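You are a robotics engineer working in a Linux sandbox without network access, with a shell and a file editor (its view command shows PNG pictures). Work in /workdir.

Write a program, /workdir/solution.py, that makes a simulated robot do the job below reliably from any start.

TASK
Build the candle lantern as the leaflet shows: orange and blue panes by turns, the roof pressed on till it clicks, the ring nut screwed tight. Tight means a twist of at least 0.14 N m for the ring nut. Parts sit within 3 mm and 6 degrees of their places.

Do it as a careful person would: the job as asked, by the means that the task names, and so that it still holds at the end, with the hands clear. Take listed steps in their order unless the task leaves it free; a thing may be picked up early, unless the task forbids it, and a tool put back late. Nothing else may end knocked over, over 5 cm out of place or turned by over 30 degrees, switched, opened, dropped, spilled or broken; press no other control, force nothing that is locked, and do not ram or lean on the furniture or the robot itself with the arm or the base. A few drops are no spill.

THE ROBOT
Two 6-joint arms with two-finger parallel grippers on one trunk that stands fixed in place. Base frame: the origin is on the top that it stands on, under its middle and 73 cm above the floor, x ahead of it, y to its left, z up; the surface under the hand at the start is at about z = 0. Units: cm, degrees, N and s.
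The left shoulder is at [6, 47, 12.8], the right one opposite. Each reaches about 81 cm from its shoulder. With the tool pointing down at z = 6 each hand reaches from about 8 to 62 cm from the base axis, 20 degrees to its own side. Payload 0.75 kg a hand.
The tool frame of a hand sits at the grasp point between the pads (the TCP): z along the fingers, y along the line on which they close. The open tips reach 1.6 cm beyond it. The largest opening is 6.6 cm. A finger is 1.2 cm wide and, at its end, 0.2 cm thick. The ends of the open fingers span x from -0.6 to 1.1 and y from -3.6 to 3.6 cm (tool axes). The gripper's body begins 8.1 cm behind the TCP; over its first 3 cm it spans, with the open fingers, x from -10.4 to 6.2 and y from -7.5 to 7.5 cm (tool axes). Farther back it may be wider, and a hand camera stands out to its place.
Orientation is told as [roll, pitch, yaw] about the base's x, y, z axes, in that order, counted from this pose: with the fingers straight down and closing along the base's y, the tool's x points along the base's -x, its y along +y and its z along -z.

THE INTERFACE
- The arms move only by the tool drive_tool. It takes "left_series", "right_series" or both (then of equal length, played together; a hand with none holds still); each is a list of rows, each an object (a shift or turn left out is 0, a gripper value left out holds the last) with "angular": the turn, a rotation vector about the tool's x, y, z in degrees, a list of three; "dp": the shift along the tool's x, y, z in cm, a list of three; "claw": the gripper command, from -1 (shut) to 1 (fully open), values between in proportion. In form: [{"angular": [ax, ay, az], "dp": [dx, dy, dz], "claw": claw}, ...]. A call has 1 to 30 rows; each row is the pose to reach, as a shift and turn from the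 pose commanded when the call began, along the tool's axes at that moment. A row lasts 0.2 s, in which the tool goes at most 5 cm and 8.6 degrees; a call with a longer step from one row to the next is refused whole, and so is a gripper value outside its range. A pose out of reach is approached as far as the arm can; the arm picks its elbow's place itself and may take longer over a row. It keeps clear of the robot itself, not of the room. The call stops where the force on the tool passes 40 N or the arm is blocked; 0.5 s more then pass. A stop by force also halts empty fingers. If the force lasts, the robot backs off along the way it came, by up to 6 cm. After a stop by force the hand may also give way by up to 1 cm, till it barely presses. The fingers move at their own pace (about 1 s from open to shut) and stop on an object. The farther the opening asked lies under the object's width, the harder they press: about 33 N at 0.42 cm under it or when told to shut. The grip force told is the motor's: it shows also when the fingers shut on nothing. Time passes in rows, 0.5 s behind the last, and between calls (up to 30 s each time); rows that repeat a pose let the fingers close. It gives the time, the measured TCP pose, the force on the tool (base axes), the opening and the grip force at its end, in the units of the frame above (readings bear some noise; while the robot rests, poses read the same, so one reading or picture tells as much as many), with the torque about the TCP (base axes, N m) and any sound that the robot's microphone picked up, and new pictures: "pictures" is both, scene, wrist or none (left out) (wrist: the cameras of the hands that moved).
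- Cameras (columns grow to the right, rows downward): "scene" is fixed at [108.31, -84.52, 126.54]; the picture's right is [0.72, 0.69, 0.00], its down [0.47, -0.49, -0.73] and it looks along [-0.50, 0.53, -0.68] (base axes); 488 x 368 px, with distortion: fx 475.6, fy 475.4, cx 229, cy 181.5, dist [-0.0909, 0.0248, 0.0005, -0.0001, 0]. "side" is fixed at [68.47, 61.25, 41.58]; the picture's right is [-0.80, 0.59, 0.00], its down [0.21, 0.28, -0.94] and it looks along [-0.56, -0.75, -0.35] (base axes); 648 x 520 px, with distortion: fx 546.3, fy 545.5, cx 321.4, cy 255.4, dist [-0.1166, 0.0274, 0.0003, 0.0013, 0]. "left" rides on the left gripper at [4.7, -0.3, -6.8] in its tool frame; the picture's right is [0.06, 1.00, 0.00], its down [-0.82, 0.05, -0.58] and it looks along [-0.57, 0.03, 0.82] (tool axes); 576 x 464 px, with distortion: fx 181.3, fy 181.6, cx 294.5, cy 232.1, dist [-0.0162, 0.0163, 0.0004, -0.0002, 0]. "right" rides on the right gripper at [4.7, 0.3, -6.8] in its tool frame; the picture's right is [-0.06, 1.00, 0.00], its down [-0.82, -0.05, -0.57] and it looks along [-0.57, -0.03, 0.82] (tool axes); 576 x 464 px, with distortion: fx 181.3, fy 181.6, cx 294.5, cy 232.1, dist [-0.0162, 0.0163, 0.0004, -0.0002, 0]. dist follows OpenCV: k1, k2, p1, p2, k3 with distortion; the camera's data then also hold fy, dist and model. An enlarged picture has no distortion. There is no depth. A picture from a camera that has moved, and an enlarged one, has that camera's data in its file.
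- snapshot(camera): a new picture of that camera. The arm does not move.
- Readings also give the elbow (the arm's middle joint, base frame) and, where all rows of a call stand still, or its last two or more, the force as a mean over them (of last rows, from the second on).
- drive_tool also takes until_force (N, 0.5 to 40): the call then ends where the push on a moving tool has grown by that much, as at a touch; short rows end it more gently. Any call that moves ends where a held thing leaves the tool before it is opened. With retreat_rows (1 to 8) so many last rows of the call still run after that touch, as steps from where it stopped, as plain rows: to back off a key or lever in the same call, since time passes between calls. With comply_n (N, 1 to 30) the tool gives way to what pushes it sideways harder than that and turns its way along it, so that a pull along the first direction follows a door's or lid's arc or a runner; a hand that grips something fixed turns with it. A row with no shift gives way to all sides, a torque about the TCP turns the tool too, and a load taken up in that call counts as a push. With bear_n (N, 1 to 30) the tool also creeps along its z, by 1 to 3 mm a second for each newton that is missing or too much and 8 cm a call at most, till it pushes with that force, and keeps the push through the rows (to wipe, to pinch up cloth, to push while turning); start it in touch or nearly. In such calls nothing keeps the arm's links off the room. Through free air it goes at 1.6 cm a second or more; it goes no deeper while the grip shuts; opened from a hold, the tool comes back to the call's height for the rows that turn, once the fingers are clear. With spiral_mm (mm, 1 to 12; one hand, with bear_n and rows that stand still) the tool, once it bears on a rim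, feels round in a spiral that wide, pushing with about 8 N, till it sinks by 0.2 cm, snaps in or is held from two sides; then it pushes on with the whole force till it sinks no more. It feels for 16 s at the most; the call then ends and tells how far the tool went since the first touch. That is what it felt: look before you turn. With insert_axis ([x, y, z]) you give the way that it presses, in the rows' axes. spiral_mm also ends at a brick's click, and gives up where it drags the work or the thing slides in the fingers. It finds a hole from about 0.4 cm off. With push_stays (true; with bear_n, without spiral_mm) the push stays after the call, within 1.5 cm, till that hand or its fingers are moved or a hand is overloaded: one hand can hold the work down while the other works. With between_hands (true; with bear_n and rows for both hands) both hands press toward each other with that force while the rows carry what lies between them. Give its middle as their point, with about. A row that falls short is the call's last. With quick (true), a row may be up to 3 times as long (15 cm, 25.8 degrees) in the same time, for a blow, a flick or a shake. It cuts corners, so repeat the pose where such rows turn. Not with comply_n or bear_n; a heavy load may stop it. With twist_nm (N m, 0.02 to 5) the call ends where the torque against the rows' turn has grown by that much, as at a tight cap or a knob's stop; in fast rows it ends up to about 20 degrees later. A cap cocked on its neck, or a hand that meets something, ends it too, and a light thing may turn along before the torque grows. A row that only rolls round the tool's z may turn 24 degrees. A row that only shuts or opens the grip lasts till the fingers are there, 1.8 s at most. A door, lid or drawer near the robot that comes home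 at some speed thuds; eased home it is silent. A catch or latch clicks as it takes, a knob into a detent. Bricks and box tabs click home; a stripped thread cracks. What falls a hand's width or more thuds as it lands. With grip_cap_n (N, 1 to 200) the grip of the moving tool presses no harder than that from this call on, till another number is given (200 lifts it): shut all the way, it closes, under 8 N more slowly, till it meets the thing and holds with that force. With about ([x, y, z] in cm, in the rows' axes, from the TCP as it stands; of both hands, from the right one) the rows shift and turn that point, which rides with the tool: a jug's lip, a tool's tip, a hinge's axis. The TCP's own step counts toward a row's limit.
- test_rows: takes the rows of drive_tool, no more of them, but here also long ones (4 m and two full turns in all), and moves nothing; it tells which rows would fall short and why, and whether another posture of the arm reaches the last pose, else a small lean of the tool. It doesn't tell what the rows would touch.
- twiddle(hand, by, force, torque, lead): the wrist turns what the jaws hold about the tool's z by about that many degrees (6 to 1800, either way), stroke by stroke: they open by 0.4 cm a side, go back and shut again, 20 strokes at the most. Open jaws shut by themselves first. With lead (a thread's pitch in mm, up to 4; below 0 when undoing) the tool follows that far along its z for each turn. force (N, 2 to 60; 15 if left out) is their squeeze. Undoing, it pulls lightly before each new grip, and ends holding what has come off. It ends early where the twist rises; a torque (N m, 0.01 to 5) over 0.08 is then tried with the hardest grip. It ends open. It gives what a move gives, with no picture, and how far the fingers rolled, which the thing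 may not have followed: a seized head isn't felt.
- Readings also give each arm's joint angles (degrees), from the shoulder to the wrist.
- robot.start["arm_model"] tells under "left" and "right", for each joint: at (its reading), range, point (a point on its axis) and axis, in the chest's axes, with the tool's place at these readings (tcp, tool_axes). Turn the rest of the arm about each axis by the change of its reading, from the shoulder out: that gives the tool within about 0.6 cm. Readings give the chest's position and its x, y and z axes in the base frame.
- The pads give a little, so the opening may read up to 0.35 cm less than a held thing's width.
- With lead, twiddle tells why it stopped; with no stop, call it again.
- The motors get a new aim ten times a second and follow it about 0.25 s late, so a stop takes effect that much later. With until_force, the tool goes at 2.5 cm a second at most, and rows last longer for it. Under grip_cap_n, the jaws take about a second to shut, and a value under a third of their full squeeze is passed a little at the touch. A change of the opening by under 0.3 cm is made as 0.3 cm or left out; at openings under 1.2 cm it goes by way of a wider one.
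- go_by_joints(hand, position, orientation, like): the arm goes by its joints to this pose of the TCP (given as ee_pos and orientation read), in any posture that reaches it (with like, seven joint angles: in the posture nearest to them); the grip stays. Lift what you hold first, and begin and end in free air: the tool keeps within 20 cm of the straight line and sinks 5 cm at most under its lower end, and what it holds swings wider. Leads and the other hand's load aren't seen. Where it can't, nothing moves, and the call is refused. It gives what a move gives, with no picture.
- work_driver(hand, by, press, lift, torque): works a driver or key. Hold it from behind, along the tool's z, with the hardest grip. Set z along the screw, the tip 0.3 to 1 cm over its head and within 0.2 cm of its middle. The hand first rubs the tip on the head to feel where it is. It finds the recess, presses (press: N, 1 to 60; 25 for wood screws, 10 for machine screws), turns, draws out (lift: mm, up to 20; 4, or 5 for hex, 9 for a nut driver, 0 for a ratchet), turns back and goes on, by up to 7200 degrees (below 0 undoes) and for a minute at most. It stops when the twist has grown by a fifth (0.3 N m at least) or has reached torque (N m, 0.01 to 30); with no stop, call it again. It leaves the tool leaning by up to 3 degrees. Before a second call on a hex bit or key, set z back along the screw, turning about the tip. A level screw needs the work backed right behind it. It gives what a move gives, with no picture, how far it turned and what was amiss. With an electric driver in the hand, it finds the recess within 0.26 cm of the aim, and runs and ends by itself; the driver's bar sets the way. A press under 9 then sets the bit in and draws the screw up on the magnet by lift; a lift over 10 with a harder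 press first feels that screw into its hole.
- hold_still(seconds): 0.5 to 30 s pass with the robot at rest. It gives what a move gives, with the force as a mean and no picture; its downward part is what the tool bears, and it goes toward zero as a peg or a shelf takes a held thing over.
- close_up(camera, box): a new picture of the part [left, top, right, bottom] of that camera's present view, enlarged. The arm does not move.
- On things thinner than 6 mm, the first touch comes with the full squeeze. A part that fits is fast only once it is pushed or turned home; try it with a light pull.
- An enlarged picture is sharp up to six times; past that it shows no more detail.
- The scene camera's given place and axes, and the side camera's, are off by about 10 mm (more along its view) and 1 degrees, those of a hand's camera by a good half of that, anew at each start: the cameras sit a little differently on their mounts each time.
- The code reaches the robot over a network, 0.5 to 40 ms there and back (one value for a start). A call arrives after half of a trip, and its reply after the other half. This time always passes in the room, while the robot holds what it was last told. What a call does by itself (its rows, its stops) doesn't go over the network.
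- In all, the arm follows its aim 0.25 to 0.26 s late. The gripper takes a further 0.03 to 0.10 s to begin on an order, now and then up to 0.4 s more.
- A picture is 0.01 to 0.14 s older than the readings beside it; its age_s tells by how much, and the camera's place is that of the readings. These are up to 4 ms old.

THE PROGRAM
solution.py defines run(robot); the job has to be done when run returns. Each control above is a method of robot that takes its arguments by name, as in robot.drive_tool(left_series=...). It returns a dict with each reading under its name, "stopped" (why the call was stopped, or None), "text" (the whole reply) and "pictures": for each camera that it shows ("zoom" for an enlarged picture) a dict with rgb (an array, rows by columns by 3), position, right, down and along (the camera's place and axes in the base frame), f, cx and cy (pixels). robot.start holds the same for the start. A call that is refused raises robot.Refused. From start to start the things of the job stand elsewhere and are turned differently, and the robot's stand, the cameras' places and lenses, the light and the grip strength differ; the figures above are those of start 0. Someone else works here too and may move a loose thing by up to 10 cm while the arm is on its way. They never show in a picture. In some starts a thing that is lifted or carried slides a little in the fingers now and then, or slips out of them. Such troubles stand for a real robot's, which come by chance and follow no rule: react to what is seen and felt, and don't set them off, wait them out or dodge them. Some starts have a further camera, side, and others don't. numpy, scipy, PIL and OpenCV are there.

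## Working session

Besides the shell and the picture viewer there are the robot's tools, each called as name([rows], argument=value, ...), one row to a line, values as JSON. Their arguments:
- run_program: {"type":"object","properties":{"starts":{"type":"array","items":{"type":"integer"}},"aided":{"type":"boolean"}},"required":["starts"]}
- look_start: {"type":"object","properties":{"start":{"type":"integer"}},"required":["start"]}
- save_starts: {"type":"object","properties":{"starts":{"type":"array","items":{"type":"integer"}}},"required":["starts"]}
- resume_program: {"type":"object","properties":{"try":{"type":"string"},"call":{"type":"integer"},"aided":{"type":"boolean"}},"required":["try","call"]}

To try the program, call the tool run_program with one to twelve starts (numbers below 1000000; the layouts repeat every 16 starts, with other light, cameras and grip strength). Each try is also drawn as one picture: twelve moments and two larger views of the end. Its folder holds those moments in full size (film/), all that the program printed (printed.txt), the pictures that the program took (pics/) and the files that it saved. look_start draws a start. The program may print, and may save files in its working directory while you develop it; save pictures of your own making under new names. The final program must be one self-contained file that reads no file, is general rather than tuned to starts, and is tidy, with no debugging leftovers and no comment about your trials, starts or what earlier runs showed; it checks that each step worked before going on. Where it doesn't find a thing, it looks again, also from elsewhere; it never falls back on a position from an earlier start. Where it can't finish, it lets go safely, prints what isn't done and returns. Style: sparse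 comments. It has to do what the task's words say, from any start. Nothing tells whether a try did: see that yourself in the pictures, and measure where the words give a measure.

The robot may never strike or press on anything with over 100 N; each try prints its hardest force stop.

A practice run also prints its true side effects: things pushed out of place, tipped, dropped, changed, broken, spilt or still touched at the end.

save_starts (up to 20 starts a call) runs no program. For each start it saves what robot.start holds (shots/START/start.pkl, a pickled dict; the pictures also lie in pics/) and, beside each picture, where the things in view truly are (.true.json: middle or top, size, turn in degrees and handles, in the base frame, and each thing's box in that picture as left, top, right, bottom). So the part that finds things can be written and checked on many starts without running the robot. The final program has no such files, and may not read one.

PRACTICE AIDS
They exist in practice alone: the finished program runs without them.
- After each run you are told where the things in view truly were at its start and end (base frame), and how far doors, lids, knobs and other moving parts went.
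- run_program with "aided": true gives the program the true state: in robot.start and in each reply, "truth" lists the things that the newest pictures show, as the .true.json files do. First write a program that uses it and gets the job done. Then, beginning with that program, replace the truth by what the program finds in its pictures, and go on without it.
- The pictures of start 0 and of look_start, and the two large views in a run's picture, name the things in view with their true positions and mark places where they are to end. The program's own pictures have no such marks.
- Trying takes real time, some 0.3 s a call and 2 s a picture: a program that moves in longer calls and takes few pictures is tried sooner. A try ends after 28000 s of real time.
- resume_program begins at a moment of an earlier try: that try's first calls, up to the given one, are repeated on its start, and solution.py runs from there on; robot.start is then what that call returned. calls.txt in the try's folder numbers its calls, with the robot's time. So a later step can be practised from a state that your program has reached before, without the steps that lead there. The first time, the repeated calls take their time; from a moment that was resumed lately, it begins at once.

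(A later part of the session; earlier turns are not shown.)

```bash
cd /workdir && cat src/f_hand.py src/g_scene.py
```

```text
# ---------------------------------------------------------------- one arm with its hand and camera

OPEN = 6.6
BASE_DOUBT = np.array([0.35, 0.35, 0.1, 0.04, 0.04, 0.04])
JOINT_DOUBT = np.array([1.2, 0.35, 0.35, 2.5, 2.0, 2.2])
MOUNT_DOUBT = np.array([0.55, 0.55, 1.2, 0.55, 0.55, 0.45])
WOBBLE = np.array([0.06, 0.06, 0.06, 0.14, 0.14, 0.14])
SHOULDER, ROLL = np.eye(6)[[1, 5]]
STOP_SCATTER = np.array([0.06, 0.22, 0.12, 0.12, 0.12, 0.15])


class Trouble(Exception):
    """A step did not go as meant."""


class Stopped(Trouble):
    """The robot ended a move early."""


class Lost(Trouble):
    """A thing is nowhere to be seen."""


class Hand:
    """Joint angles are those that the robot reads; poses are the calibrated ones."""

    def __init__(self, robot, side, belief):
        self.robot, self.side, self.sign = robot, side, 1 if side == 'left' else -1
        self.arm = Kinematics((6, 47 * self.sign, 12.8))
        self.base = Unknown(belief, np.eye(4), BASE_DOUBT)
        self.offsets = Unknown(belief, np.zeros(6), JOINT_DOUBT)
        self.mount = Unknown(belief, np.eye(4), MOUNT_DOUBT)
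        self.wobble = Unknown(belief, np.eye(4), WOBBLE)
        self.held, self.other, self.claw, self.q, self.heard = None, None, 1.0, None, ''
        self.take(robot.start)
        self.aim, self.rest = self.q, self.arm.inverse(pose((31, 41 * self.sign, 26), down(-13 * self.sign)))
        self.first = View(robot.start['pictures'][side])
        self.lens, self.cast = inv(self.arm.forward(self.q)) @ self.first.read, table_colour(self.first)

    def take(self, reply):
        angles = Rotation.from_euler('xyz', reply[self.side + '_orientation'], degrees=True)
        T = pose(reply[self.side + '_ee_pos'], angles.as_matrix() @ DOWN)
        joints = np.array(reply[self.side + '_joint angles'])[[0, 1, 3, 4, 5, 6]]
        joints = joints * [-self.sign, 1, 1, -self.sign, 1, -self.sign]
        q = self.arm.inverse(T)
        self.stand(q if q is not None and np.abs(q - joints).max() < 1 else joints)
        self.opening = reply[self.side + '_grip_width']
        self.force, self.torque = np.array(reply[self.side + '_wrist_force']), np.array(reply[self.side + '_torque'])

    def stand(self, q):
        """What calibration leaves unexplained fades as the arm leaves a posture."""
        if self.q is not None:
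            keep = np.exp(-norm(q - self.q) / 25)
            self.wobble.value = screw(keep * unscrew(self.wobble.value))
            self.wobble.loosen(WOBBLE * np.sqrt(1 - keep ** 2), keep=keep)
        self.q = q

    def forget_calibration(self):
        for unknown, doubt in ((self.base, BASE_DOUBT), (self.offsets, JOINT_DOUBT), (self.mount, MOUNT_DOUBT)):
            unknown.loosen(doubt, keep=0.0)

    def pose_at(self, q):
        return self.base.value @ self.arm.forward(q + self.offsets.value) @ self.wobble.value

    @property
    def pose(self):
        return self.pose_at(self.q)

    def twists(self, q):
        _, points, axes = self.arm.chain(q + self.offsets.value)
        return np.c_[np.radians(np.cross(points, axes)), axes].T

    def linearised(self, q=None):
        q = self.q if q is None else q
        T = self.pose_at(q)
        return T, self.base.jacobian(np.eye(6)) + self.offsets.jacobian(self.twists(q)) + self.wobble.jacobian(adjoint(T))

    def eye(self, q=None):
        T, J = self.linearised(q)
        T = T @ self.lens @ self.mount.value
        return T, J + self.mount.jacobian(adjoint(T))

    def joints_for(self, T, bend=16.0):
        """Joint angles for a pose, or None if it is too near a joint's end or a singular posture."""
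        q = self.arm.inverse(inv(self.base.value) @ T @ inv(self.wobble.value))
        if q is None:
            return None
        q = q - self.offsets.value
        inside = (q > JOINT_RANGE[:, 0] + 4).all() and (q < JOINT_RANGE[:, 1] - 4).all()
        return q if inside and q[2] > UPPER_ARM_LEAN + bend and q[4] > 18 else None

    def line(self, start, end, step=1.0):
        """Joint angles along a straight move, or None."""
        d = unscrew(inv(start) @ end)
        shares = np.linspace(0, 1, 2 + int(max(norm(d[:3]), norm(d[3:]) / 5) / step))
        path = [self.joints_for(start @ screw(d * s), bend=10.0) for s in shares]
        if any(q is None for q in path) or np.abs(np.diff(path, axis=0)).max() > 40:
            return None

    def body(self, q=None, opening=None):
        """Fingers, palm, forearm and upper arm as (solid, pose)."""
        q = self.q if q is None else q
        T, (_, points, axes) = self.pose_at(q), self.arm.chain(q + self.offsets.value)
        links = [(LINK, pose(end, np.c_[way, axes[2], np.cross(way, axes[2])]))
                 for end, way in ((points[3], axes[3]), (points[2], (points[2] - points[1]) / UPPER_ARM))]
        return [(fingers(round(self.opening if opening is None else opening, 1)), T), (PALM, T)] + links

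    def command_for(self, q, way):
        """Soft joints sag and stick: the command that brings them to q when they move this way (-1, 0, 1)."""
        points = self.arm.chain(q)[1] - self.arm.shoulder
        load = 0.075 * norm(points[2, :2]) + 0.105 * norm(points[3, :2])
        sag = np.array([0, 0.35 + 0.176 * load, 0.265, 0, 0.06, 0])
        friction = np.array([0.13, 0.575 + 0.084 * load, 0.485, 0.18, 0.26, 0.24])
        return q - sag + friction * way

    def send(self, commands, **options):
        """Play joint commands as rows of tool poses."""
        commands = [np.asarray(q, float) for q in commands]
        while commands:
            origin, rows, last = inv(self.arm.forward(self.aim)), [], self.aim
            while commands and len(rows) < 30:
                step = unscrew(inv(self.arm.forward(last)) @ self.arm.forward(commands[0]))
                if norm(step[:3]) > 4.8 or norm(step[3:]) > 8.0:
                    commands.insert(0, (last + commands[0]) / 2)
                    continue
                d = unscrew(origin @ self.arm.forward(commands[0]))
                if norm(d[3:]) > 150:
                    break
                rows.append({'dp': d[:3].tolist(), 'angular': d[3:].tolist(), 'claw': self.claw})
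                last = commands.pop(0)
            self.call(self.robot.drive_tool, last, **{self.side + '_series': rows}, **options)

    def call(self, control, aim, **arguments):
        try:
            reply = control(**arguments)
        except self.robot.Refused as refusal:
            raise Trouble(f'the {self.side} arm refused: {refusal}') from None
        self.take(reply)
        self.heard += ''.join(line for line in reply['text'].splitlines() if line.startswith('heard'))
        self.aim = self.q if reply['stopped'] else aim
        if reply['stopped']:
            raise Stopped(f"the {self.side} arm {reply['stopped']}")

    def synchronise(self):
        """Make the commanded pose known again. The hand must be in free air."""
        q = self.command_for(self.q, 0)
        T = self.arm.forward(q)
        angles = Rotation.from_matrix(T[:3, :3] @ DOWN).as_euler('xyz', degrees=True)
        self.call(self.robot.go_by_joints, q, hand=self.side, position=T[:3, 3].tolist(), orientation=angles.tolist())

    def follow(self, path, speed=3.5, **options):
        """Go along joint waypoints, easing in and out; speed is in cm a row."""
        path = np.vstack([self.q, path])
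        path = np.vstack([np.linspace(a, b, 2 + int(np.abs(b - a).max() / 4))[:-1] for a, b in zip(path, path[1:])]
                         + [path[-1]])
        poses = [self.arm.forward(q) for q in path]
        steps = np.array([unscrew(inv(a) @ b) for a, b in zip(poses, poses[1:])])
        rows = np.max([norm(steps[:, :3], axis=1) / speed, norm(steps[:, 3:], axis=1) / 7.5,
                       np.abs(np.diff(path, axis=0)).max(1) / 10], axis=0)
        marks = np.r_[0, np.cumsum(rows + 1e-6)]
        count = int(marks[-1]) + 3
        pace = np.cumsum(np.minimum(np.minimum(np.arange(1, count + 1), np.arange(count, 0, -1)), 2.5))
        commands, anchor, way = [], self.q, np.zeros(6)
        for mark in pace / pace[-1] * marks[-1]:
            q = np.array([np.interp(mark, marks, column) for column in path.T])
            moved = np.abs(q - anchor) > 0.08
            way, anchor = np.where(moved, np.sign(q - anchor), way), np.where(moved, q, anchor)
            commands.append(self.command_for(q, way))
        self.send(commands + commands[-1:], **options)

    def slide(self, T, speed=1.5, **options):
        path = self.line(self.pose, T)
        if path is None:
            raise Trouble(f'the {self.side} arm cannot reach')
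        self.follow(path[1:], speed, **options)

    def settle(self, T, tip=(0, 0, 0), tolerance=(0.05, 0.05, 0.25, 0.8, 0.8, 0.8), tries=12):
        """Nudge as few joints as will do, till the point `tip` of the hand is where the pose T puts it."""
        extra = np.zeros((6, 2))
        for _ in range(tries):
            here = apply(self.pose, tip)
            error = np.r_[apply(T, tip) - here, rotvec(T @ inv(self.pose))] / tolerance
            if norm(error) < 1.5:
                return True
            J = adjoint(pose(-here)) @ self.twists(self.q) / np.array(tolerance)[:, None]
            best, step = np.inf, None
            for chosen in map(np.array, product((False, True), repeat=6)):
                if chosen.any():
                    trial = np.zeros(6)
                    A = J[:, chosen]
                    trial[chosen] = np.linalg.solve(A.T @ A + 0.05 * np.eye(chosen.sum()), A.T @ error)
                    trial = np.sign(trial) * np.maximum(np.abs(trial), 1.5 * STOP_SCATTER)
                    cost = norm(error - J @ trial) ** 2 + 0.5 * norm(A * STOP_SCATTER[chosen]) ** 2
                    if cost < best:
                        best, step = cost, trial
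            before, way, side = self.q, np.sign(step), (step > 0).astype(int)
            self.send([self.command_for(before + step, way) + way * extra[range(6), side]] * 2)
            gone = (self.q - before) * way
            short = np.where(gone < 0.04, np.minimum(np.abs(step), STOP_SCATTER), 0.6 * (np.abs(step) - gone))
            extra[range(6), side] += np.where(way != 0, np.clip(short, -0.4, 0.4), 0)
        return False

    def rise(self, height):
        """Go straight up, as far of the way as the arm reaches."""
        for share in (1.0, 0.7, 0.4):
            path = self.line(self.pose, pose(Z * height * share) @ self.pose)
            if path is not None:
                return self.follow(path[1:], 1.5)

    def dip(self, depth):
        """Go down by the shoulder alone, so that the other joints stay put."""
        start, height = self.q, self.pose[2, 3]
        step = SHOULDER * np.degrees(depth / norm(self.pose[:2, 3] - self.arm.shoulder[:2]))
        for extra in (0.0, 0.35, 0.7, 1.05):
            self.send([self.command_for(start + step * s, SHOULDER) + SHOULDER * extra for s in (0.5, 1, 1)])
            if height - self.pose[2, 3] > depth - 0.2 or self.force[2] > 14:
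                break

    def press(self, done, limit):
        """Bear down, little by little, till done() or up to a force. Tells whether it is done."""
        start, roll = self.pose, ROLL * (self.aim - self.q)
        for depth in np.arange(0.3, 5.0, 0.35):
            q = self.joints_for(pose(-Z * depth) @ start, bend=5.0)
            if done() or self.force[2] > limit or q is None:
                break
            self.send([self.command_for(q, SHOULDER) + roll] * 3)
        return done()

    def grip(self, opening, force=200):
        self.claw = float(np.clip(opening / 3.3 - 1, -1, 1))
        self.send([self.command_for(self.q, 0)] * 2, grip_cap_n=force)
        for _ in range(4):
            before = self.opening
            self.send([self.aim] * 2)
            if abs(self.opening - before) < 0.03:
                break

    def pixels(self, points, q=None):
        """Where points lie in the camera's whole picture."""
        return self.first.project(apply(inv(self.eye(q)[0]), points))

    def look(self, points=None):
        """A picture, enlarged to show these points if any are given."""
        if points is None:
            return self.view(self.robot.snapshot(camera=self.side)['pictures'][self.side])
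        size = np.array([self.first.width, self.first.height])
        pixels = np.clip(self.pixels(points), 0, size)
        half = size / 2 * np.clip(((np.ptp(pixels, axis=0) + 16) / size).max(), 1 / 6, 0.95)
        middle = np.clip((pixels.min(0) + pixels.max(0)) / 2, half, size - half)
        box = np.r_[middle - half, middle + half].round().astype(int).tolist()
        return self.view(self.robot.close_up(camera=self.side, box=box)['pictures']['zoom'])

    def view(self, picture):
        view = View(picture, self.cast)
        view.hand, view.q, view.opening, view.other = self, self.q, self.opening, self.other.body()
        return view


# ---------------------------------------------------------------- the bench: seeing things and moving among them

NUDGED = (0.3, 0.3, 0.02, 0.1, 0.1, 2.5)
ROUGH = (1.5, 1.5, 0.03, 0.15, 0.15, 8.0)
EDGE_BIAS, FIT_BIAS = 0.04, np.array([0.02, 0.02, 0.02, 0.1, 0.1, 0.1])


class Bench:
    def __init__(self, robot):
        self.belief = belief = Belief()
        self.hands = self.left, self.right = Hand(robot, 'left', belief), Hand(robot, 'right', belief)
        self.left.other, self.right.other = self.right, self.left
        self.things = [Thing(belief, kind) for kind in KINDS]
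        self.frame, self.roof, self.holder, self.nut, self.candle = self.things
        self.panes, self.racks = {}, {}
        for colour in ('orange', 'blue'):
            self.panes[colour] = [Thing(belief, Kind(colour + ' pane', colour, PANE, PANE, PANE_RESTS)) for _ in range(3)]
            self.racks[colour] = Thing(belief, Kind('rack', None, RACK, RACK, []))
            self.things += [*self.panes[colour], self.racks[colour]]
            for k, pane in enumerate(self.panes[colour]):
                pane.slot = pose((0, PANE_PITCH * (k - 1), RACK_FLOOR))
        self.stand_in = Thing(belief, KINDS[0])
        self.random = np.random.default_rng(0)

    # ---- seeing

    def screens(self, view, thing):
        """A test for points, in the camera's axes, that are hidden or have the thing's own colour behind them."""
        hand = view.hand
        solids = [(*part, 1) for part in hand.body(view.q, view.opening)[:1] + view.other + [(FIXTURES, np.eye(4))]]
        solids += [(t.shape, t.pose, 4 if t.colour == thing.colour else 1) for t in self.things if t.found and t is not thing]
        eye = hand.eye(view.q)[0]
        solids = [(solid, inv(T) @ eye, depth) for solid, T, depth in solids]

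        def hidden(points):
            result = np.zeros(len(points), bool)
            for solid, T, depth in solids:
                rays, middle = points @ T[:3, :3].T, solid.middle - T[:3, 3]
                near = norm(np.cross(rays, middle), axis=1) < solid.radius * norm(rays, axis=1)
                if near.any():
                    result[near] |= solid.hides(T[:3, 3], apply(T, depth * points[near]))
            return result
        return hidden

    def match(self, thing, view):
        """Fit the thing's outline in a view. Gives the fit, its surprise and the arguments for the update."""
        T, spread, H = self.belief.predict(view.hand.eye(view.q), thing.linearised())
        shape, hidden = thing.shape, self.screens(view, thing)
        middle, about = apply(T, shape.middle), adjoint(pose(shape.middle))
        depth = np.r_[middle @ T[:3, :3], 0, 0, 0] * EDGE_BIAS / shape.radius
        spread = spread + about @ (np.diag(FIT_BIAS ** 2) + np.outer(depth, depth)) @ about.T
        centred = np.linalg.solve(about, np.linalg.solve(about, spread).T)
        sideways = np.cross(middle @ T[:3, :3] / norm(middle), np.eye(3))
        scale = view.f / max(middle[2], 3.0)
        turning = np.radians(np.sqrt(np.trace(centred[3:, 3:]))) * shape.radius * scale
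        reach = 2.2 * np.hypot(np.sqrt(np.trace(sideways @ centred[:3, :3] @ sideways.T)) * scale, turning)
        fit = fit_outline(view, shape, T, thing.colour, hidden, T, spread, min(reach, 45))
        if fit.share < 0.85 and reach > 25:
            start = overlap_shift(view, shape, T, view.colour(thing.colour), 1.5 * reach)[0]
            other = fit_outline(view, shape, start, thing.colour, hidden, T, spread, np.clip(turning, 15, 35))
            fit = other if other.share > fit.share + 0.03 else fit
        shift = unscrew(inv(T) @ fit.pose)
        return fit, np.sqrt(shift @ np.linalg.solve(spread, shift)), (H, spread, shift, fit.information)

    def observe(self, thing, view, *doubts):
        """Correct the belief by a view, allowing for each of the doubts in turn till the outline fits."""
        for doubt in doubts or [np.zeros(6)]:
            before = self.belief.covariance.copy()
            thing.doubt(doubt)
            fit, surprise, update = self.match(thing, view)
            if fit.share > 0.68 and surprise < 6:
                self.belief.update(*update)
                return True
            self.belief.covariance = before
        return False

    def look_at(self, hand, *things, margin=0.8):
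        points = np.vstack([apply(t.pose, t.bulk.points) for t in things])
        return hand.look((points[:, None] + margin * np.vstack([np.eye(3), -np.eye(3)])).reshape(-1, 3))

    # ---- moving

    @property
    def floor(self):
        """The hands stay above any thing whose place is not known."""
        return max([0] + [t.bulk.points[:, 2].max() + 1 for t in self.things if not t.found and t.colour])

    def obstacles(self, hand, ignore=()):
        other = hand.other
        solids = [(FIXTURES, np.eye(4)), (LEAFLET, np.eye(4))] + (other.body() if other not in ignore else [])
        return solids + [(t.bulk, t.pose) for t in self.things if t.found and t is not hand.held and t not in ignore]

    def clearance(self, hand, q, obstacles, opening=None, table=True, enough=6.0):
        parts = hand.body(q, opening)[:3]
        if hand.held:
            parts.append((hand.held.bulk, parts[0][1] @ hand.held.place.value))
        least = enough
        for part, T in parts:
            points, middle = apply(T, part.skin), apply(T, part.middle)
            if table or part is PALM:
                least = min(least, points[:, 2].min() - (self.floor if table else 0))
            for solid, S in obstacles:
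                centre = apply(S, solid.middle)
                if norm(centre - middle) < solid.radius + part.radius + least:
                    near = points[norm(points - centre, axis=1) < solid.radius + max(least, 0)]
                    if len(near):
                        least = min(least, solid.distance(apply(inv(S), near)).min())
        return least

    def route(self, hand, goal, margin=2.5):
        """Joint waypoints to the goal that keep clear of everything known, or None."""
        obstacles = self.obstacles(hand)
        ends = [(q, self.clearance(hand, q, obstacles)) for q in (hand.q, goal)]
        lever = np.array([0.8, 0.8, 0.6, 0.35, 0.35, 0.18])

        @lru_cache(maxsize=None)
        def free(a, b):
            a, b, share = np.array(a), np.array(b), 0.0
            while share <= 1:
                q = a + (b - a) * share
                need = min([margin] + [gap - 0.25 + 0.2 * norm((q - end) * lever) for end, gap in ends])
                gap = self.clearance(hand, q, obstacles)
                if gap < need:
                    return False
                share += max(gap - need, 0.7) / max(norm((b - a) * lever), 1e-3)
            return True

        def raised(q):
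            T = hand.pose_at(q)
            inward = toward(q[0] + 180)
            options = [q] + [hand.joints_for(pose(Z * up + inward * back) @ T)
                             for up, back in ((4, 0), (9, 0), (9, 5), (15, 0), (15, 7), (21, 4), (21, 12))]
            return [q for q in options if q is not None]

        detours = [None] + [np.r_[hand.rest[0] - hand.sign * swing, hand.rest[1:5], (hand.q[5] + goal[5]) / 2]
                            for swing in (0, 25, 50)]
        paths = [[hand.q, a] + ([] if via is None else [via]) + [b, goal]
                 for a in raised(hand.q) for via in detours for b in raised(goal)]
        paths.sort(key=lambda path: norm(np.diff(path, axis=0) * lever, axis=1).sum())
        return next((path[1:] for path in paths if all(free(tuple(a), tuple(b)) for a, b in zip(path, path[1:]))), None)

    def go(self, hand, goal):
        path = self.route(hand, goal)
        other = hand.other
        if path is None and norm(other.q - other.rest) > 10:
            away = self.route(other, other.rest)
            if away is not None:
                other.follow(away)
                path = self.route(hand, goal)
        if path is None:
            raise Trouble(f'no free way for the {hand.side} arm')
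        hand.follow(path)

    def park(self, hand):
        if norm(hand.q - hand.rest) > 10:
            self.go(hand, hand.rest)

    def vantage(self, hand, point, distance, azimuth, elevation, lean=(0, 0, 0)):
        """Joint angles that put the camera there, with the point in the free part of its picture."""
        eye = point + distance * (np.cos(np.radians(elevation)) * toward(azimuth) + np.sin(np.radians(elevation)) * Z)
        bearing = 90 - elevation
        R = down(azimuth + 180) @ turn(Y, np.clip(bearing, 35, 58) - bearing) @ turn(lean, 1)
        return hand.joints_for(pose(eye - R @ hand.lens[:3, 3], R))
```

```bash
cd /workdir && cat src/h_search.py
```

```text
# ---------------------------------------------------------------- finding things, and calibrating on the frame

WORK_AREA = np.array([(-13, -52), (43, 52)])
LOOKOUTS = [(22, -4), (20, -28), (5, -16), (4, 18), (22, 24), (24, 6), (0, -30), (32, -16), (2, 32), (32, 16), (12, 0)]


class Searcher(Bench):
    def blobs(self, view, thing):
        """Places on the table where the picture has an unexplained patch of the thing's colour and about its size."""
        eye = view.hand.eye(view.q)[0]
        patches = view.colour(thing.colour) > 0.5
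        if thing.colour == 'brass':
            patches &= view.colour('orange') < 0.5
        known = [(FIXTURES, np.eye(4))] + [(t.shape, t.pose) for t in self.things if t.found]
        for solid, T in known + view.hand.body(view.q, view.opening)[:1]:
            patches &= cv2.dilate(solid.mask(view, inv(eye) @ T), np.ones((5, 5))) == 0
        patches = cv2.morphologyEx(patches.astype(np.uint8), cv2.MORPH_CLOSE, np.ones((3, 3)))
        _, _, stats, centres = cv2.connectedComponentsWithStats(patches)
        places, rest = [], thing.rests[-1] if thing is self.nut else thing.rests[0]
        for area, centre in zip(stats[1:, cv2.CC_STAT_AREA], centres[1:]):
            ray = eye[:3, :3] @ view.rays(centre)
            spot = eye[:3, 3] + ray * (apply(rest, thing.shape.middle)[2] - eye[2, 3]) / min(ray[2], -1e-3)
            if area >= 12 and ray[2] < -0.55 * norm(ray) and ((spot[:2] > WORK_AREA[0]) & (spot[:2] < WORK_AREA[1])).all():
                sizes = [thing.shape.mask(view, inv(eye) @ flat(*spot[:2], yaw) @ rest).sum() for yaw in (0, 60, 120)]
                ratio = area / max(np.mean(sizes), 1)
                if 0.17 < ratio < 3:
                    places.append((abs(np.log(ratio)), spot))
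        return [spot for _, spot in sorted(places, key=lambda place: place[0])[:3]]

    def recognise(self, view, thing, spot):
        """Try the ways in which the thing can rest near a spot. Gives the best as (worth, pose)."""
        eye, shape = view.hand.eye(view.q)[0], thing.shape
        image, guesses = view.colour(thing.colour), []
        reach = view.f * (1 + 0.5 * shape.radius) / norm(spot - eye[:3, 3])

        def grounded(rest, point):
            middle, ray = apply(rest, shape.middle), point - eye[:3, 3]
            return pose((eye[:3, 3] + ray * (middle[2] - eye[2, 3]) / ray[2] - middle)) @ rest

        for rest in thing.rests:
            T, gain = overlap_shift(view, shape, inv(eye) @ grounded(rest, spot), image, reach)
            guesses.append((gain + 1e9 * (len(thing.rests) > 1 and rest[2, 2] > 0.8 and shape in (CANDLE, HOLDER)),
                            grounded(rest, apply(eye @ T, shape.middle))))
        guesses = [T for _, T in sorted(guesses, key=lambda guess: -guess[0])[:4]]
        if shape is CANDLE:
            guesses.append(grounded(pose(Z * 2.5), spot) @ pose(-Z * 2.5))
        best = 0.0, None
        for T in guesses:
            thing.put(None, T, ROUGH)
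            fit, surprise, _ = self.match(thing, view)
            worth = fit.share * min(1.0, self.filled(view, thing, fit.pose) / 0.6) * (surprise < 5 and fit.count > 25)
            best = max(best, (worth, grounded(T, apply(eye @ fit.pose, shape.middle)), fit.pose), key=lambda b: b[0])
        thing.found = False
        if best[1] is None:
            return best
        worth, T, seen = best
        flattest = X if T[2, 2] > 0.8 else Z
        yaw = heading((eye @ seen)[:3, :3] @ flattest) - heading(T[:3, :3] @ flattest)
        about = pose(apply(T, shape.middle))
        return worth, about @ spin(Z, yaw) @ inv(about) @ T

    def filled(self, view, thing, T):
        """How much of the thing's outline has its colour. Of a standing candle only the top is sure to be white."""
        shape = CANDLE_END if thing.shape is CANDLE and thing.upright else thing.shape
        pixels = np.argwhere(shape.mask(view, T))[::7, ::-1]
        if len(pixels):
            pixels = pixels[~self.screens(view, thing)(view.rays(pixels) * apply(T, shape.middle)[2])]
        return view.colour(thing.colour)[pixels[:, 1], pixels[:, 0]].mean() if len(pixels) else 0.0

    def racked(self, pane):
        """The missing panes that were last in the same rack, and a stand-in for all of them together."""
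        group = [p for p in self.panes[pane.colour] if p.slot is not None and not p.found]
        thing = self.stand_in
        thing.name, thing.colour = pane.name + 's', pane.colour
        thing.shape = thing.bulk = Solid([apply(p.slot, PANE.points) for p in group])
        rack = self.racks[pane.colour].pose
        thing.rests = standing(heading(rack[:3, 0]) + np.arange(-90, 90, 10))
        return group, thing

    def examine(self, hand, wanted):
        """Take a wide picture, and a close one of each patch that may be a missing thing."""
        wide, closer = hand.look(), []
        for thing in wanted:
            if thing.found:
                continue
            group, sought = self.racked(thing) if thing.slot is not None else ([], thing)
            if group and thing is not group[0]:
                continue
            for spot in self.blobs(wide, sought):
                size = sought.shape.radius + 2
                view = next((v for v, at, s in closer if norm(at - spot) < 3 and s > size - 0.8), None)
                if view is None:
                    view = hand.look(spot + size * np.vstack([np.eye(3), -np.eye(3)]))
                    closer.append((view, spot, size))
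                worth, T = self.recognise(view, sought, spot)
                if worth < 0.78:
                    continue
                sought.put(None, T, ROUGH)
                if self.observe(sought, view):
                    for pane in group:
                        pane.put(None, sought.pose @ pane.slot, NUDGED)
                        self.racks[pane.colour].put(None, sought.pose, NUDGED)
                    break
                sought.found = False

    def outlook(self, hand, spot):
        """A free posture from which the camera looks down on a spot, or None."""
        obstacles = self.obstacles(hand)
        options = [self.vantage(hand, np.r_[spot[:2], 3.0], self.random.uniform(27, 36), self.random.uniform(0, 360),
                                self.random.uniform(58, 80)) for _ in range(40)]
        options = sorted((q for q in options if q is not None), key=lambda q: abs(q[3]) + norm(q - hand.q) / 6)
        return next((q for q in options if self.clearance(hand, q, obstacles) > 3.5), None)

    def find(self, *wanted, near=()):
        """Look from one place after another till the things are found."""
        for spot in [*near, *LOOKOUTS, *LOOKOUTS]:
            if all(thing.found for thing in wanted):
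                return
            for hand in sorted(self.hands, key=lambda h: (h.held is not None, -h.sign * spot[1])):
                q = self.outlook(hand, spot)
                if q is None:
                    self.park(hand.other)
                    q = self.outlook(hand, spot)
                if q is not None:
                    if norm(hand.other.pose[:2, 3] - spot[:2]) < 22:
                        self.park(hand.other)
                    if hand.held is None:
                        hand.grip(OPEN)
                    self.go(hand, q)
                    self.examine(hand, wanted)
                    break
        for thing in wanted:
            if not thing.found:
                raise Lost(f'the {thing.name} is not to be found')

    def find_again(self, thing):
        """Search for a thing that is not where it was thought to be, beginning there."""
        spot = thing.middle
        for lost in self.panes[thing.colour] if thing.slot is not None else [thing]:
            lost.found &= lost is not thing and lost.slot is None
        self.find(thing, near=[spot] + [spot + 6 * toward(angle) for angle in (0, 120, 240)])

    def calibrate(self, count=7):
        """Look at the frame from many sides to learn the joints' offsets and the cameras' mounts."""
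        frame, views, places = self.frame, [], []
        for hand in self.hands[::-1]:
            self.park(hand.other)
            good = misses = 0
            for _ in range(3 * count):
                self.go(hand, self.most_telling(hand))
                view = self.look_at(hand, frame, margin=1.5 if good else 4)
                if self.observe(frame, view):
                    views.append((view, len(places)))
                    good, misses = good + 1, 0
                elif misses:
                    places.append(frame.pose)
                    self.find_again(frame)
                    misses = 0
                else:
                    misses = 1
                if good == count:
                    break
            else:
                raise Trouble(f'the {hand.side} camera does not make out the frame')
        places.append(frame.pose)
        postures = [hand.q for hand in self.hands]
        for hand in self.hands:
            hand.forget_calibration()
        for k, place in enumerate(places):
            frame.put(None, flat(*place[:2, 3], heading(place[:3, 0])), ROUGH)
            for view in (view for view, at in views if at == k):
                view.hand.stand(view.q)
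                self.observe(frame, view)
        for hand, q in zip(self.hands, postures):
            hand.stand(q)

    def most_telling(self, hand):
        corners, obstacles, options = apply(self.frame.pose, FRAME_BULK.points), self.obstacles(hand), []
        for _ in range(300):
            q = self.vantage(hand, self.frame.middle, self.random.uniform(20, 34), self.random.uniform(0, 360),
                             self.random.uniform(35, 75), self.random.uniform(-1, 1, 3) * [15, 15, 35])
            if q is not None and abs(q[3]) < 45 and hand.first.inside(hand.pixels(corners, q), 25).all():
                spread = self.belief.predict(hand.eye(q), self.frame.linearised())[1]
                gain = np.linalg.slogdet(spread + np.diag(WOBBLE ** 2))[1]
                options.append((gain - 0.004 * norm(q - hand.q), q))
        for _, q in sorted(options, key=lambda option: -option[0]):
            if self.clearance(hand, q, obstacles) > 3.5:
                return q
        raise Trouble(f'the {hand.side} camera cannot get near the frame')
```

```bash
cd /workdir && cat src/i_handle.py
```

```text
# ---------------------------------------------------------------- handling

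IN_HAND = (0.25, 0.08, 0.25, 1.2, 4.0, 1.2)
SLIPPED = (0.8, 0.1, 0.8, 1.5, 14.0, 2.0)
CLEAR_OF_FRAME = FRAME_TOP + 1.2


def from_above(height, yaws, x=0.0):
    return [pose((x, 0, height), down(yaw)) for yaw in yaws]


class Handler(Searcher):
    def nearer(self, thing):
        return self.left if thing.pose[1, 3] > 0 else self.right

    def gap(self, hand, path, ignore=(), opening=None):
        obstacles = self.obstacles(hand, (*ignore, hand.other))
        return min(self.clearance(hand, q, obstacles, opening, table=False) for q in path[::-2])

    def best_grasp(self, hand, thing, grasps, opening, rise, ignore=()):
        """The grasp, in the thing's axes, that has the most room; None if none will do."""
        options = []
        for grasp in grasps:
            T = thing.pose @ grasp
            path = hand.line(T @ pose(-Z * rise), T)
            if path is not None:
                gap = self.gap(hand, path, (thing, *ignore), opening)
                if gap > 0.3:
                    options.append((min(gap, 3.0) - abs(path[0, 5]) / 150, grasp))
        return max(options, key=lambda option: option[0])[1] if options else None

    def sight(self, hand, thing, *doubts):
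        return self.observe(thing, self.look_at(hand, thing, margin=1.5), *doubts)

    def approach(self, hand, thing, grasps, opening, rise=6.5):
        """Bring the open fingers round a thing, with a last look from just before it."""
        hand.grip(opening)
        grasp = self.best_grasp(hand, thing, grasps, opening, rise)
        if grasp is None:
            raise Trouble(f'no room to grasp the {thing.name}')
        self.go(hand, hand.joints_for(thing.pose @ grasp @ pose(-Z * rise), bend=10.0))
        if not self.sight(hand, thing, *((IN_HAND, SLIPPED) if thing is hand.other.held else (NUDGED, ROUGH))):
            raise Trouble(f'the {thing.name} is not where it was')
        T = thing.pose @ grasp
        hand.slide(T @ pose(-Z * 2.8))
        hand.slide(T, 1.0)
        hand.settle(T, tolerance=(0.08, 0.08, 0.15, 1.2, 1.2, 1.5), tries=4)

    def seize(self, hand, part, grasps, width):
        self.approach(hand, part, grasps, min(width + (1.8 if width < 1 else 2.2), OPEN))
        hand.grip(0)
        if not max(width - 0.45, 0.08) < hand.opening < width + 0.3:
            raise Trouble(f'the fingers missed the {part.name}')
        held = inv(hand.pose) @ part.pose
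        held[1, 3] -= apply(held, apply(inv(held), Z)[2] * Z)[1]
        part.put(hand, held, IN_HAND)
        hand.held = part

    def pick(self, hand, part, grasps, width, lift):
        self.seize(hand, part, grasps, width)
        hand.slide(pose(Z * lift) @ hand.pose)

    def release(self, hand, parent, opening, rise):
        part, hand.held = hand.held, None
        part.put(parent, part.pose if parent is None else inv(parent.pose) @ part.pose, NUDGED)
        hand.grip(opening)
        hand.slide(pose(Z * rise) @ hand.pose)

    def hand_over(self, giver, grasps, width):
        """Pass a part that was picked up lying to the other hand, which takes it by its top."""
        taker, part, options = giver.other, giver.held, []
        for _ in range(1500):
            x, y, z, azimuth, tilt, roll = self.random.uniform((16, -8, 20, -45, 30, 0), (36, 8, 34, 45, 70, 360))
            T = pose((x, y, z), turn(toward(azimuth), -giver.sign * tilt) @ down(roll))
            q = giver.joints_for(T)
            for grasp in grasps if q is not None else ():
                path = [taker.joints_for(T @ part.place.value @ grasp @ pose(-Z * back)) for back in (6.5, 0)]
                if all(p is not None for p in path):
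                    joints = np.array([q, *path])
                    options.append((np.abs(joints[:, 3]).max() + np.abs(joints[:, 5]).sum() / 10
                                    - joints[:, 4].min() - min(joints[:, 2].min(), 70) / 2, q, path, grasp))
        for _, q, path, grasp in sorted(options, key=lambda option: option[0])[:60]:
            if (self.clearance(giver, q, self.obstacles(giver, (taker,))) > 3
                    and self.gap(taker, path[::-1], (part,), OPEN) > 3
                    and self.clearance(taker, path[1], giver.body(q)[1:], width + 2) > 1):
                break
        else:
            raise Trouble('no room to change hands')
        self.park(taker)
        self.go(giver, q)
        self.sight(giver, part, IN_HAND, SLIPPED)
        self.seize(taker, part, [grasp], width)
        giver.held = None
        giver.grip(min(giver.opening + 1.5, OPEN))
        giver.slide(giver.pose @ pose(-Z * 7))

    # ---- the frame has to stand within reach of the arm that works on it

    def bring(self, hand, reach):
        frame = self.frame
        here, shoulder = frame.pose[:3, 3] * [1, 1, 0], hand.arm.shoulder * [1, 1, 0]
        if norm(here - shoulder) < reach + 1 and norm(here) > 15:
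            return
        loose = [t for t in self.things if t.found and t.parent is None and t is not frame]
        points = np.vstack([FIXTURES.skin] + [apply(t.pose, t.bulk.skin) for t in loose])
        points = apply(inv(frame.pose), points[points[:, 2] < FRAME_TOP] * [1, 1, 0] + 0.5 * Z)
        room = min(1.5, FRAME_BULK.distance(points).min() - 0.1)

        def cost(spot):
            return 0.3 * norm(spot - here) + 0.3 * abs(spot[0] - 18) + 3 * max(norm(spot - shoulder) - reach, 0)

        spots = [np.array([x, y, 0.0]) for x in range(16, 34) for y in range(-16, 17)]
        for spot in sorted((spot for spot in spots if norm(spot - shoulder) < reach + 2), key=cost):
            shift = frame.pose[:3, :3].T @ (spot - here)
            if all(FRAME_BULK.distance(points - shift * s).min() > room for s in np.linspace(1, 0, 12)):
                if self.drag(spot - here):
                    return
        raise Trouble('no free place for the frame')

    def drag(self, shift):
        frame, options = self.frame, []
        inside = [t for t in self.things if t.parent is frame]
        glazed = [round(heading(t.place.value[:3, 3]) / 60) % 6 for t in inside if t.shape is PANE]
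        for hand, side, yaw in product(self.hands, set(range(6)) - set(glazed), (90, -90)):
            grasp = spin(Z, 60 * side) @ pose((6.02, 0, RAIL_TOP + 0.6), down(yaw))
            T = frame.pose @ grasp
            paths = [hand.line(a, b, 3.0) for a, b in ((pose(Z * 6.5) @ T, T), (T, pose(shift) @ T),
                                                       (pose(shift) @ T, pose(shift + Z * 4) @ T))]
            if all(path is not None for path in paths):
                path = np.vstack(paths)
                gap = self.gap(hand, path, (frame, *inside), 2.0)
                if gap > 1.0:
                    options.append((min(gap, 3) + min(path[:, 2].min(), 60) / 15 - np.abs(path[:, 5]).max() / 200, hand, grasp))
        if not options:
            return False
        _, hand, grasp = max(options, key=lambda option: option[0])
        self.park(hand.other)
        self.approach(hand, frame, [grasp], 2.0)
        hand.grip(0)
        start = hand.pose
        hand.follow(hand.line(pose(Z * 0.15) @ start, pose(shift + Z * 0.15) @ start), 0.8)
        frame.put(None, pose((hand.pose - start)[:3, 3] * [1, 1, 0]) @ frame.pose, NUDGED)
        hand.grip(2.0)
        hand.slide(pose(Z * 4) @ hand.pose)
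        if not self.sight(hand, frame, (0.6, 0.6, 0.02, 0.1, 0.1, 5)):
            raise Trouble('the frame is not where it was put')
        return True

    # ---- fitting a held part

    def best_seat(self, hand, seats, rise, lowest, roll):
        """Of the held part's equal poses in the frame, the one that suits the hand best, with the way down to it."""
        options, ignore = [], [self.frame] + [t for t in self.things if t.parent is self.frame]
        for seat in seats:
            T = self.frame.pose @ seat @ inv(hand.held.place.value)
            path = hand.line(pose(Z * rise) @ T, pose(Z * lowest) @ T, 2.0)
            if path is not None:
                gap = self.gap(hand, path, ignore)
                if gap > 0.5:
                    options.append((min(gap, 3.0) - abs(path[0, 5] - roll) / 150, seat, path))
        if not options:
            raise Trouble(f'the {hand.side} arm has no room over the frame')
        return max(options, key=lambda option: option[0])[1:]

    def post_watcher(self, hand, shape, T, path, spent=()):
        """Put the idle hand where its camera sees the shape at T, out of the working hand's way and not where it has failed."""
        watcher, points, middle = hand.other, apply(T, shape.skin), apply(T, shape.middle)
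        screens = hand.body(path[-1])[:2] + hand.body(path[0])[:2] + [(FIXTURES, np.eye(4))]
        screens += [(t.shape, t.pose) for t in self.things if t.found and t is not hand.held]
        obstacles = self.obstacles(watcher, (hand,)) + hand.body(path[0]) + hand.body(path[-1])
        wanted = np.vstack([points, apply(self.frame.pose, FRAME_BULK.points)])

        def worth(q):
            eye = watcher.eye(q)[0][:3, 3]
            way = (eye - middle) / norm(eye - middle)
            hidden = np.any([solid.hides(apply(inv(S), eye), apply(inv(S), points))
                             for solid, S in screens + watcher.body(q, OPEN)[:1]], axis=0)
            across = min(abs(way @ T[:3, 1]), 0.7) if shape is PANE else 0.4 * norm(np.cross(way, own))
            return (across - hidden.mean() + 0.5 * watcher.first.inside(watcher.pixels(wanted, q)).mean()
                    - 0.004 * norm(eye - middle) - 0.02 * np.sqrt(norm(q - watcher.q)) / 2
                    - sum(np.exp(-norm(q - old) / 25) for old in spent))

        own = middle - hand.eye(path[0])[0][:3, 3]
        own /= norm(own)
        options = [self.vantage(watcher, middle, distance, watcher.sign * azimuth, elevation)
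                   for distance, azimuth, elevation in product((22, 29), range(-10, 150, 9), (16, 28, 42))]
        options = [q for q in options + [watcher.q] if q is not None and watcher.first.inside(watcher.pixels(points, q), 10).all()]
        for q in sorted(options, key=worth, reverse=True):
            path = self.clearance(watcher, q, obstacles) > 3 and self.route(watcher, q)
            if path:
                if watcher.opening < OPEN - 0.3:
                    watcher.grip(OPEN)
                if q is not watcher.q:
                    watcher.follow(path)
                return
        raise Trouble('no place from which to watch')

    def measure(self, hand, *doubts):
        """See the held part and the frame from both hands; tells whether the watching hand saw both."""
        part = hand.held
        view = self.look_at(hand.other, part, self.frame)
        if not (self.observe(self.frame, view, NUDGED, ROUGH) and self.observe(part, view, *doubts)):
            return False
        view = self.look_at(hand, part, self.frame)
        self.observe(self.frame, view)
        self.observe(part, view)
        return True

    def aim(self, hand, seat, height, settle=True):
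        """Hold the part that far over its seat."""
        held = hand.held.place.value
        T = pose(Z * height) @ self.frame.pose @ seat @ inv(held)
        if norm(T[:3, 3] - hand.pose[:3, 3]) > 0.4 or norm(rotvec(T @ inv(hand.pose))) > 2:
            hand.slide(T, 1.2)
        if settle:
            hand.settle(T, held[:3, 3])

    def hover(self, hand, seats, entry, lowest, spent=(), roll=0):
        """Hold the part, measured, just over the place where it starts to go in. Gives the seat chosen."""
        rise = max(CLEAR_OF_FRAME - seats[0][2, 3], entry + 1.2)
        seat, path = self.best_seat(hand, seats, rise, lowest, roll)
        self.go(hand, path[0])
        spent = list(spent)
        for _ in range(3):
            self.post_watcher(hand, hand.held.shape, pose(Z * (entry + 0.6)) @ self.frame.pose @ seat, path, spent)
            if self.measure(hand, IN_HAND, SLIPPED):
                break
            spent.append(hand.other.q)
        else:
            raise Trouble(f'the {hand.held.name} is not to be seen in the fingers')
        if rise > entry + 2:
            self.aim(hand, seat, rise, False)
            self.aim(hand, seat, entry + 0.9, False)
            self.measure(hand, np.multiply(IN_HAND, 0.3), SLIPPED)
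        self.aim(hand, seat, entry + 0.45)
        return seat
```

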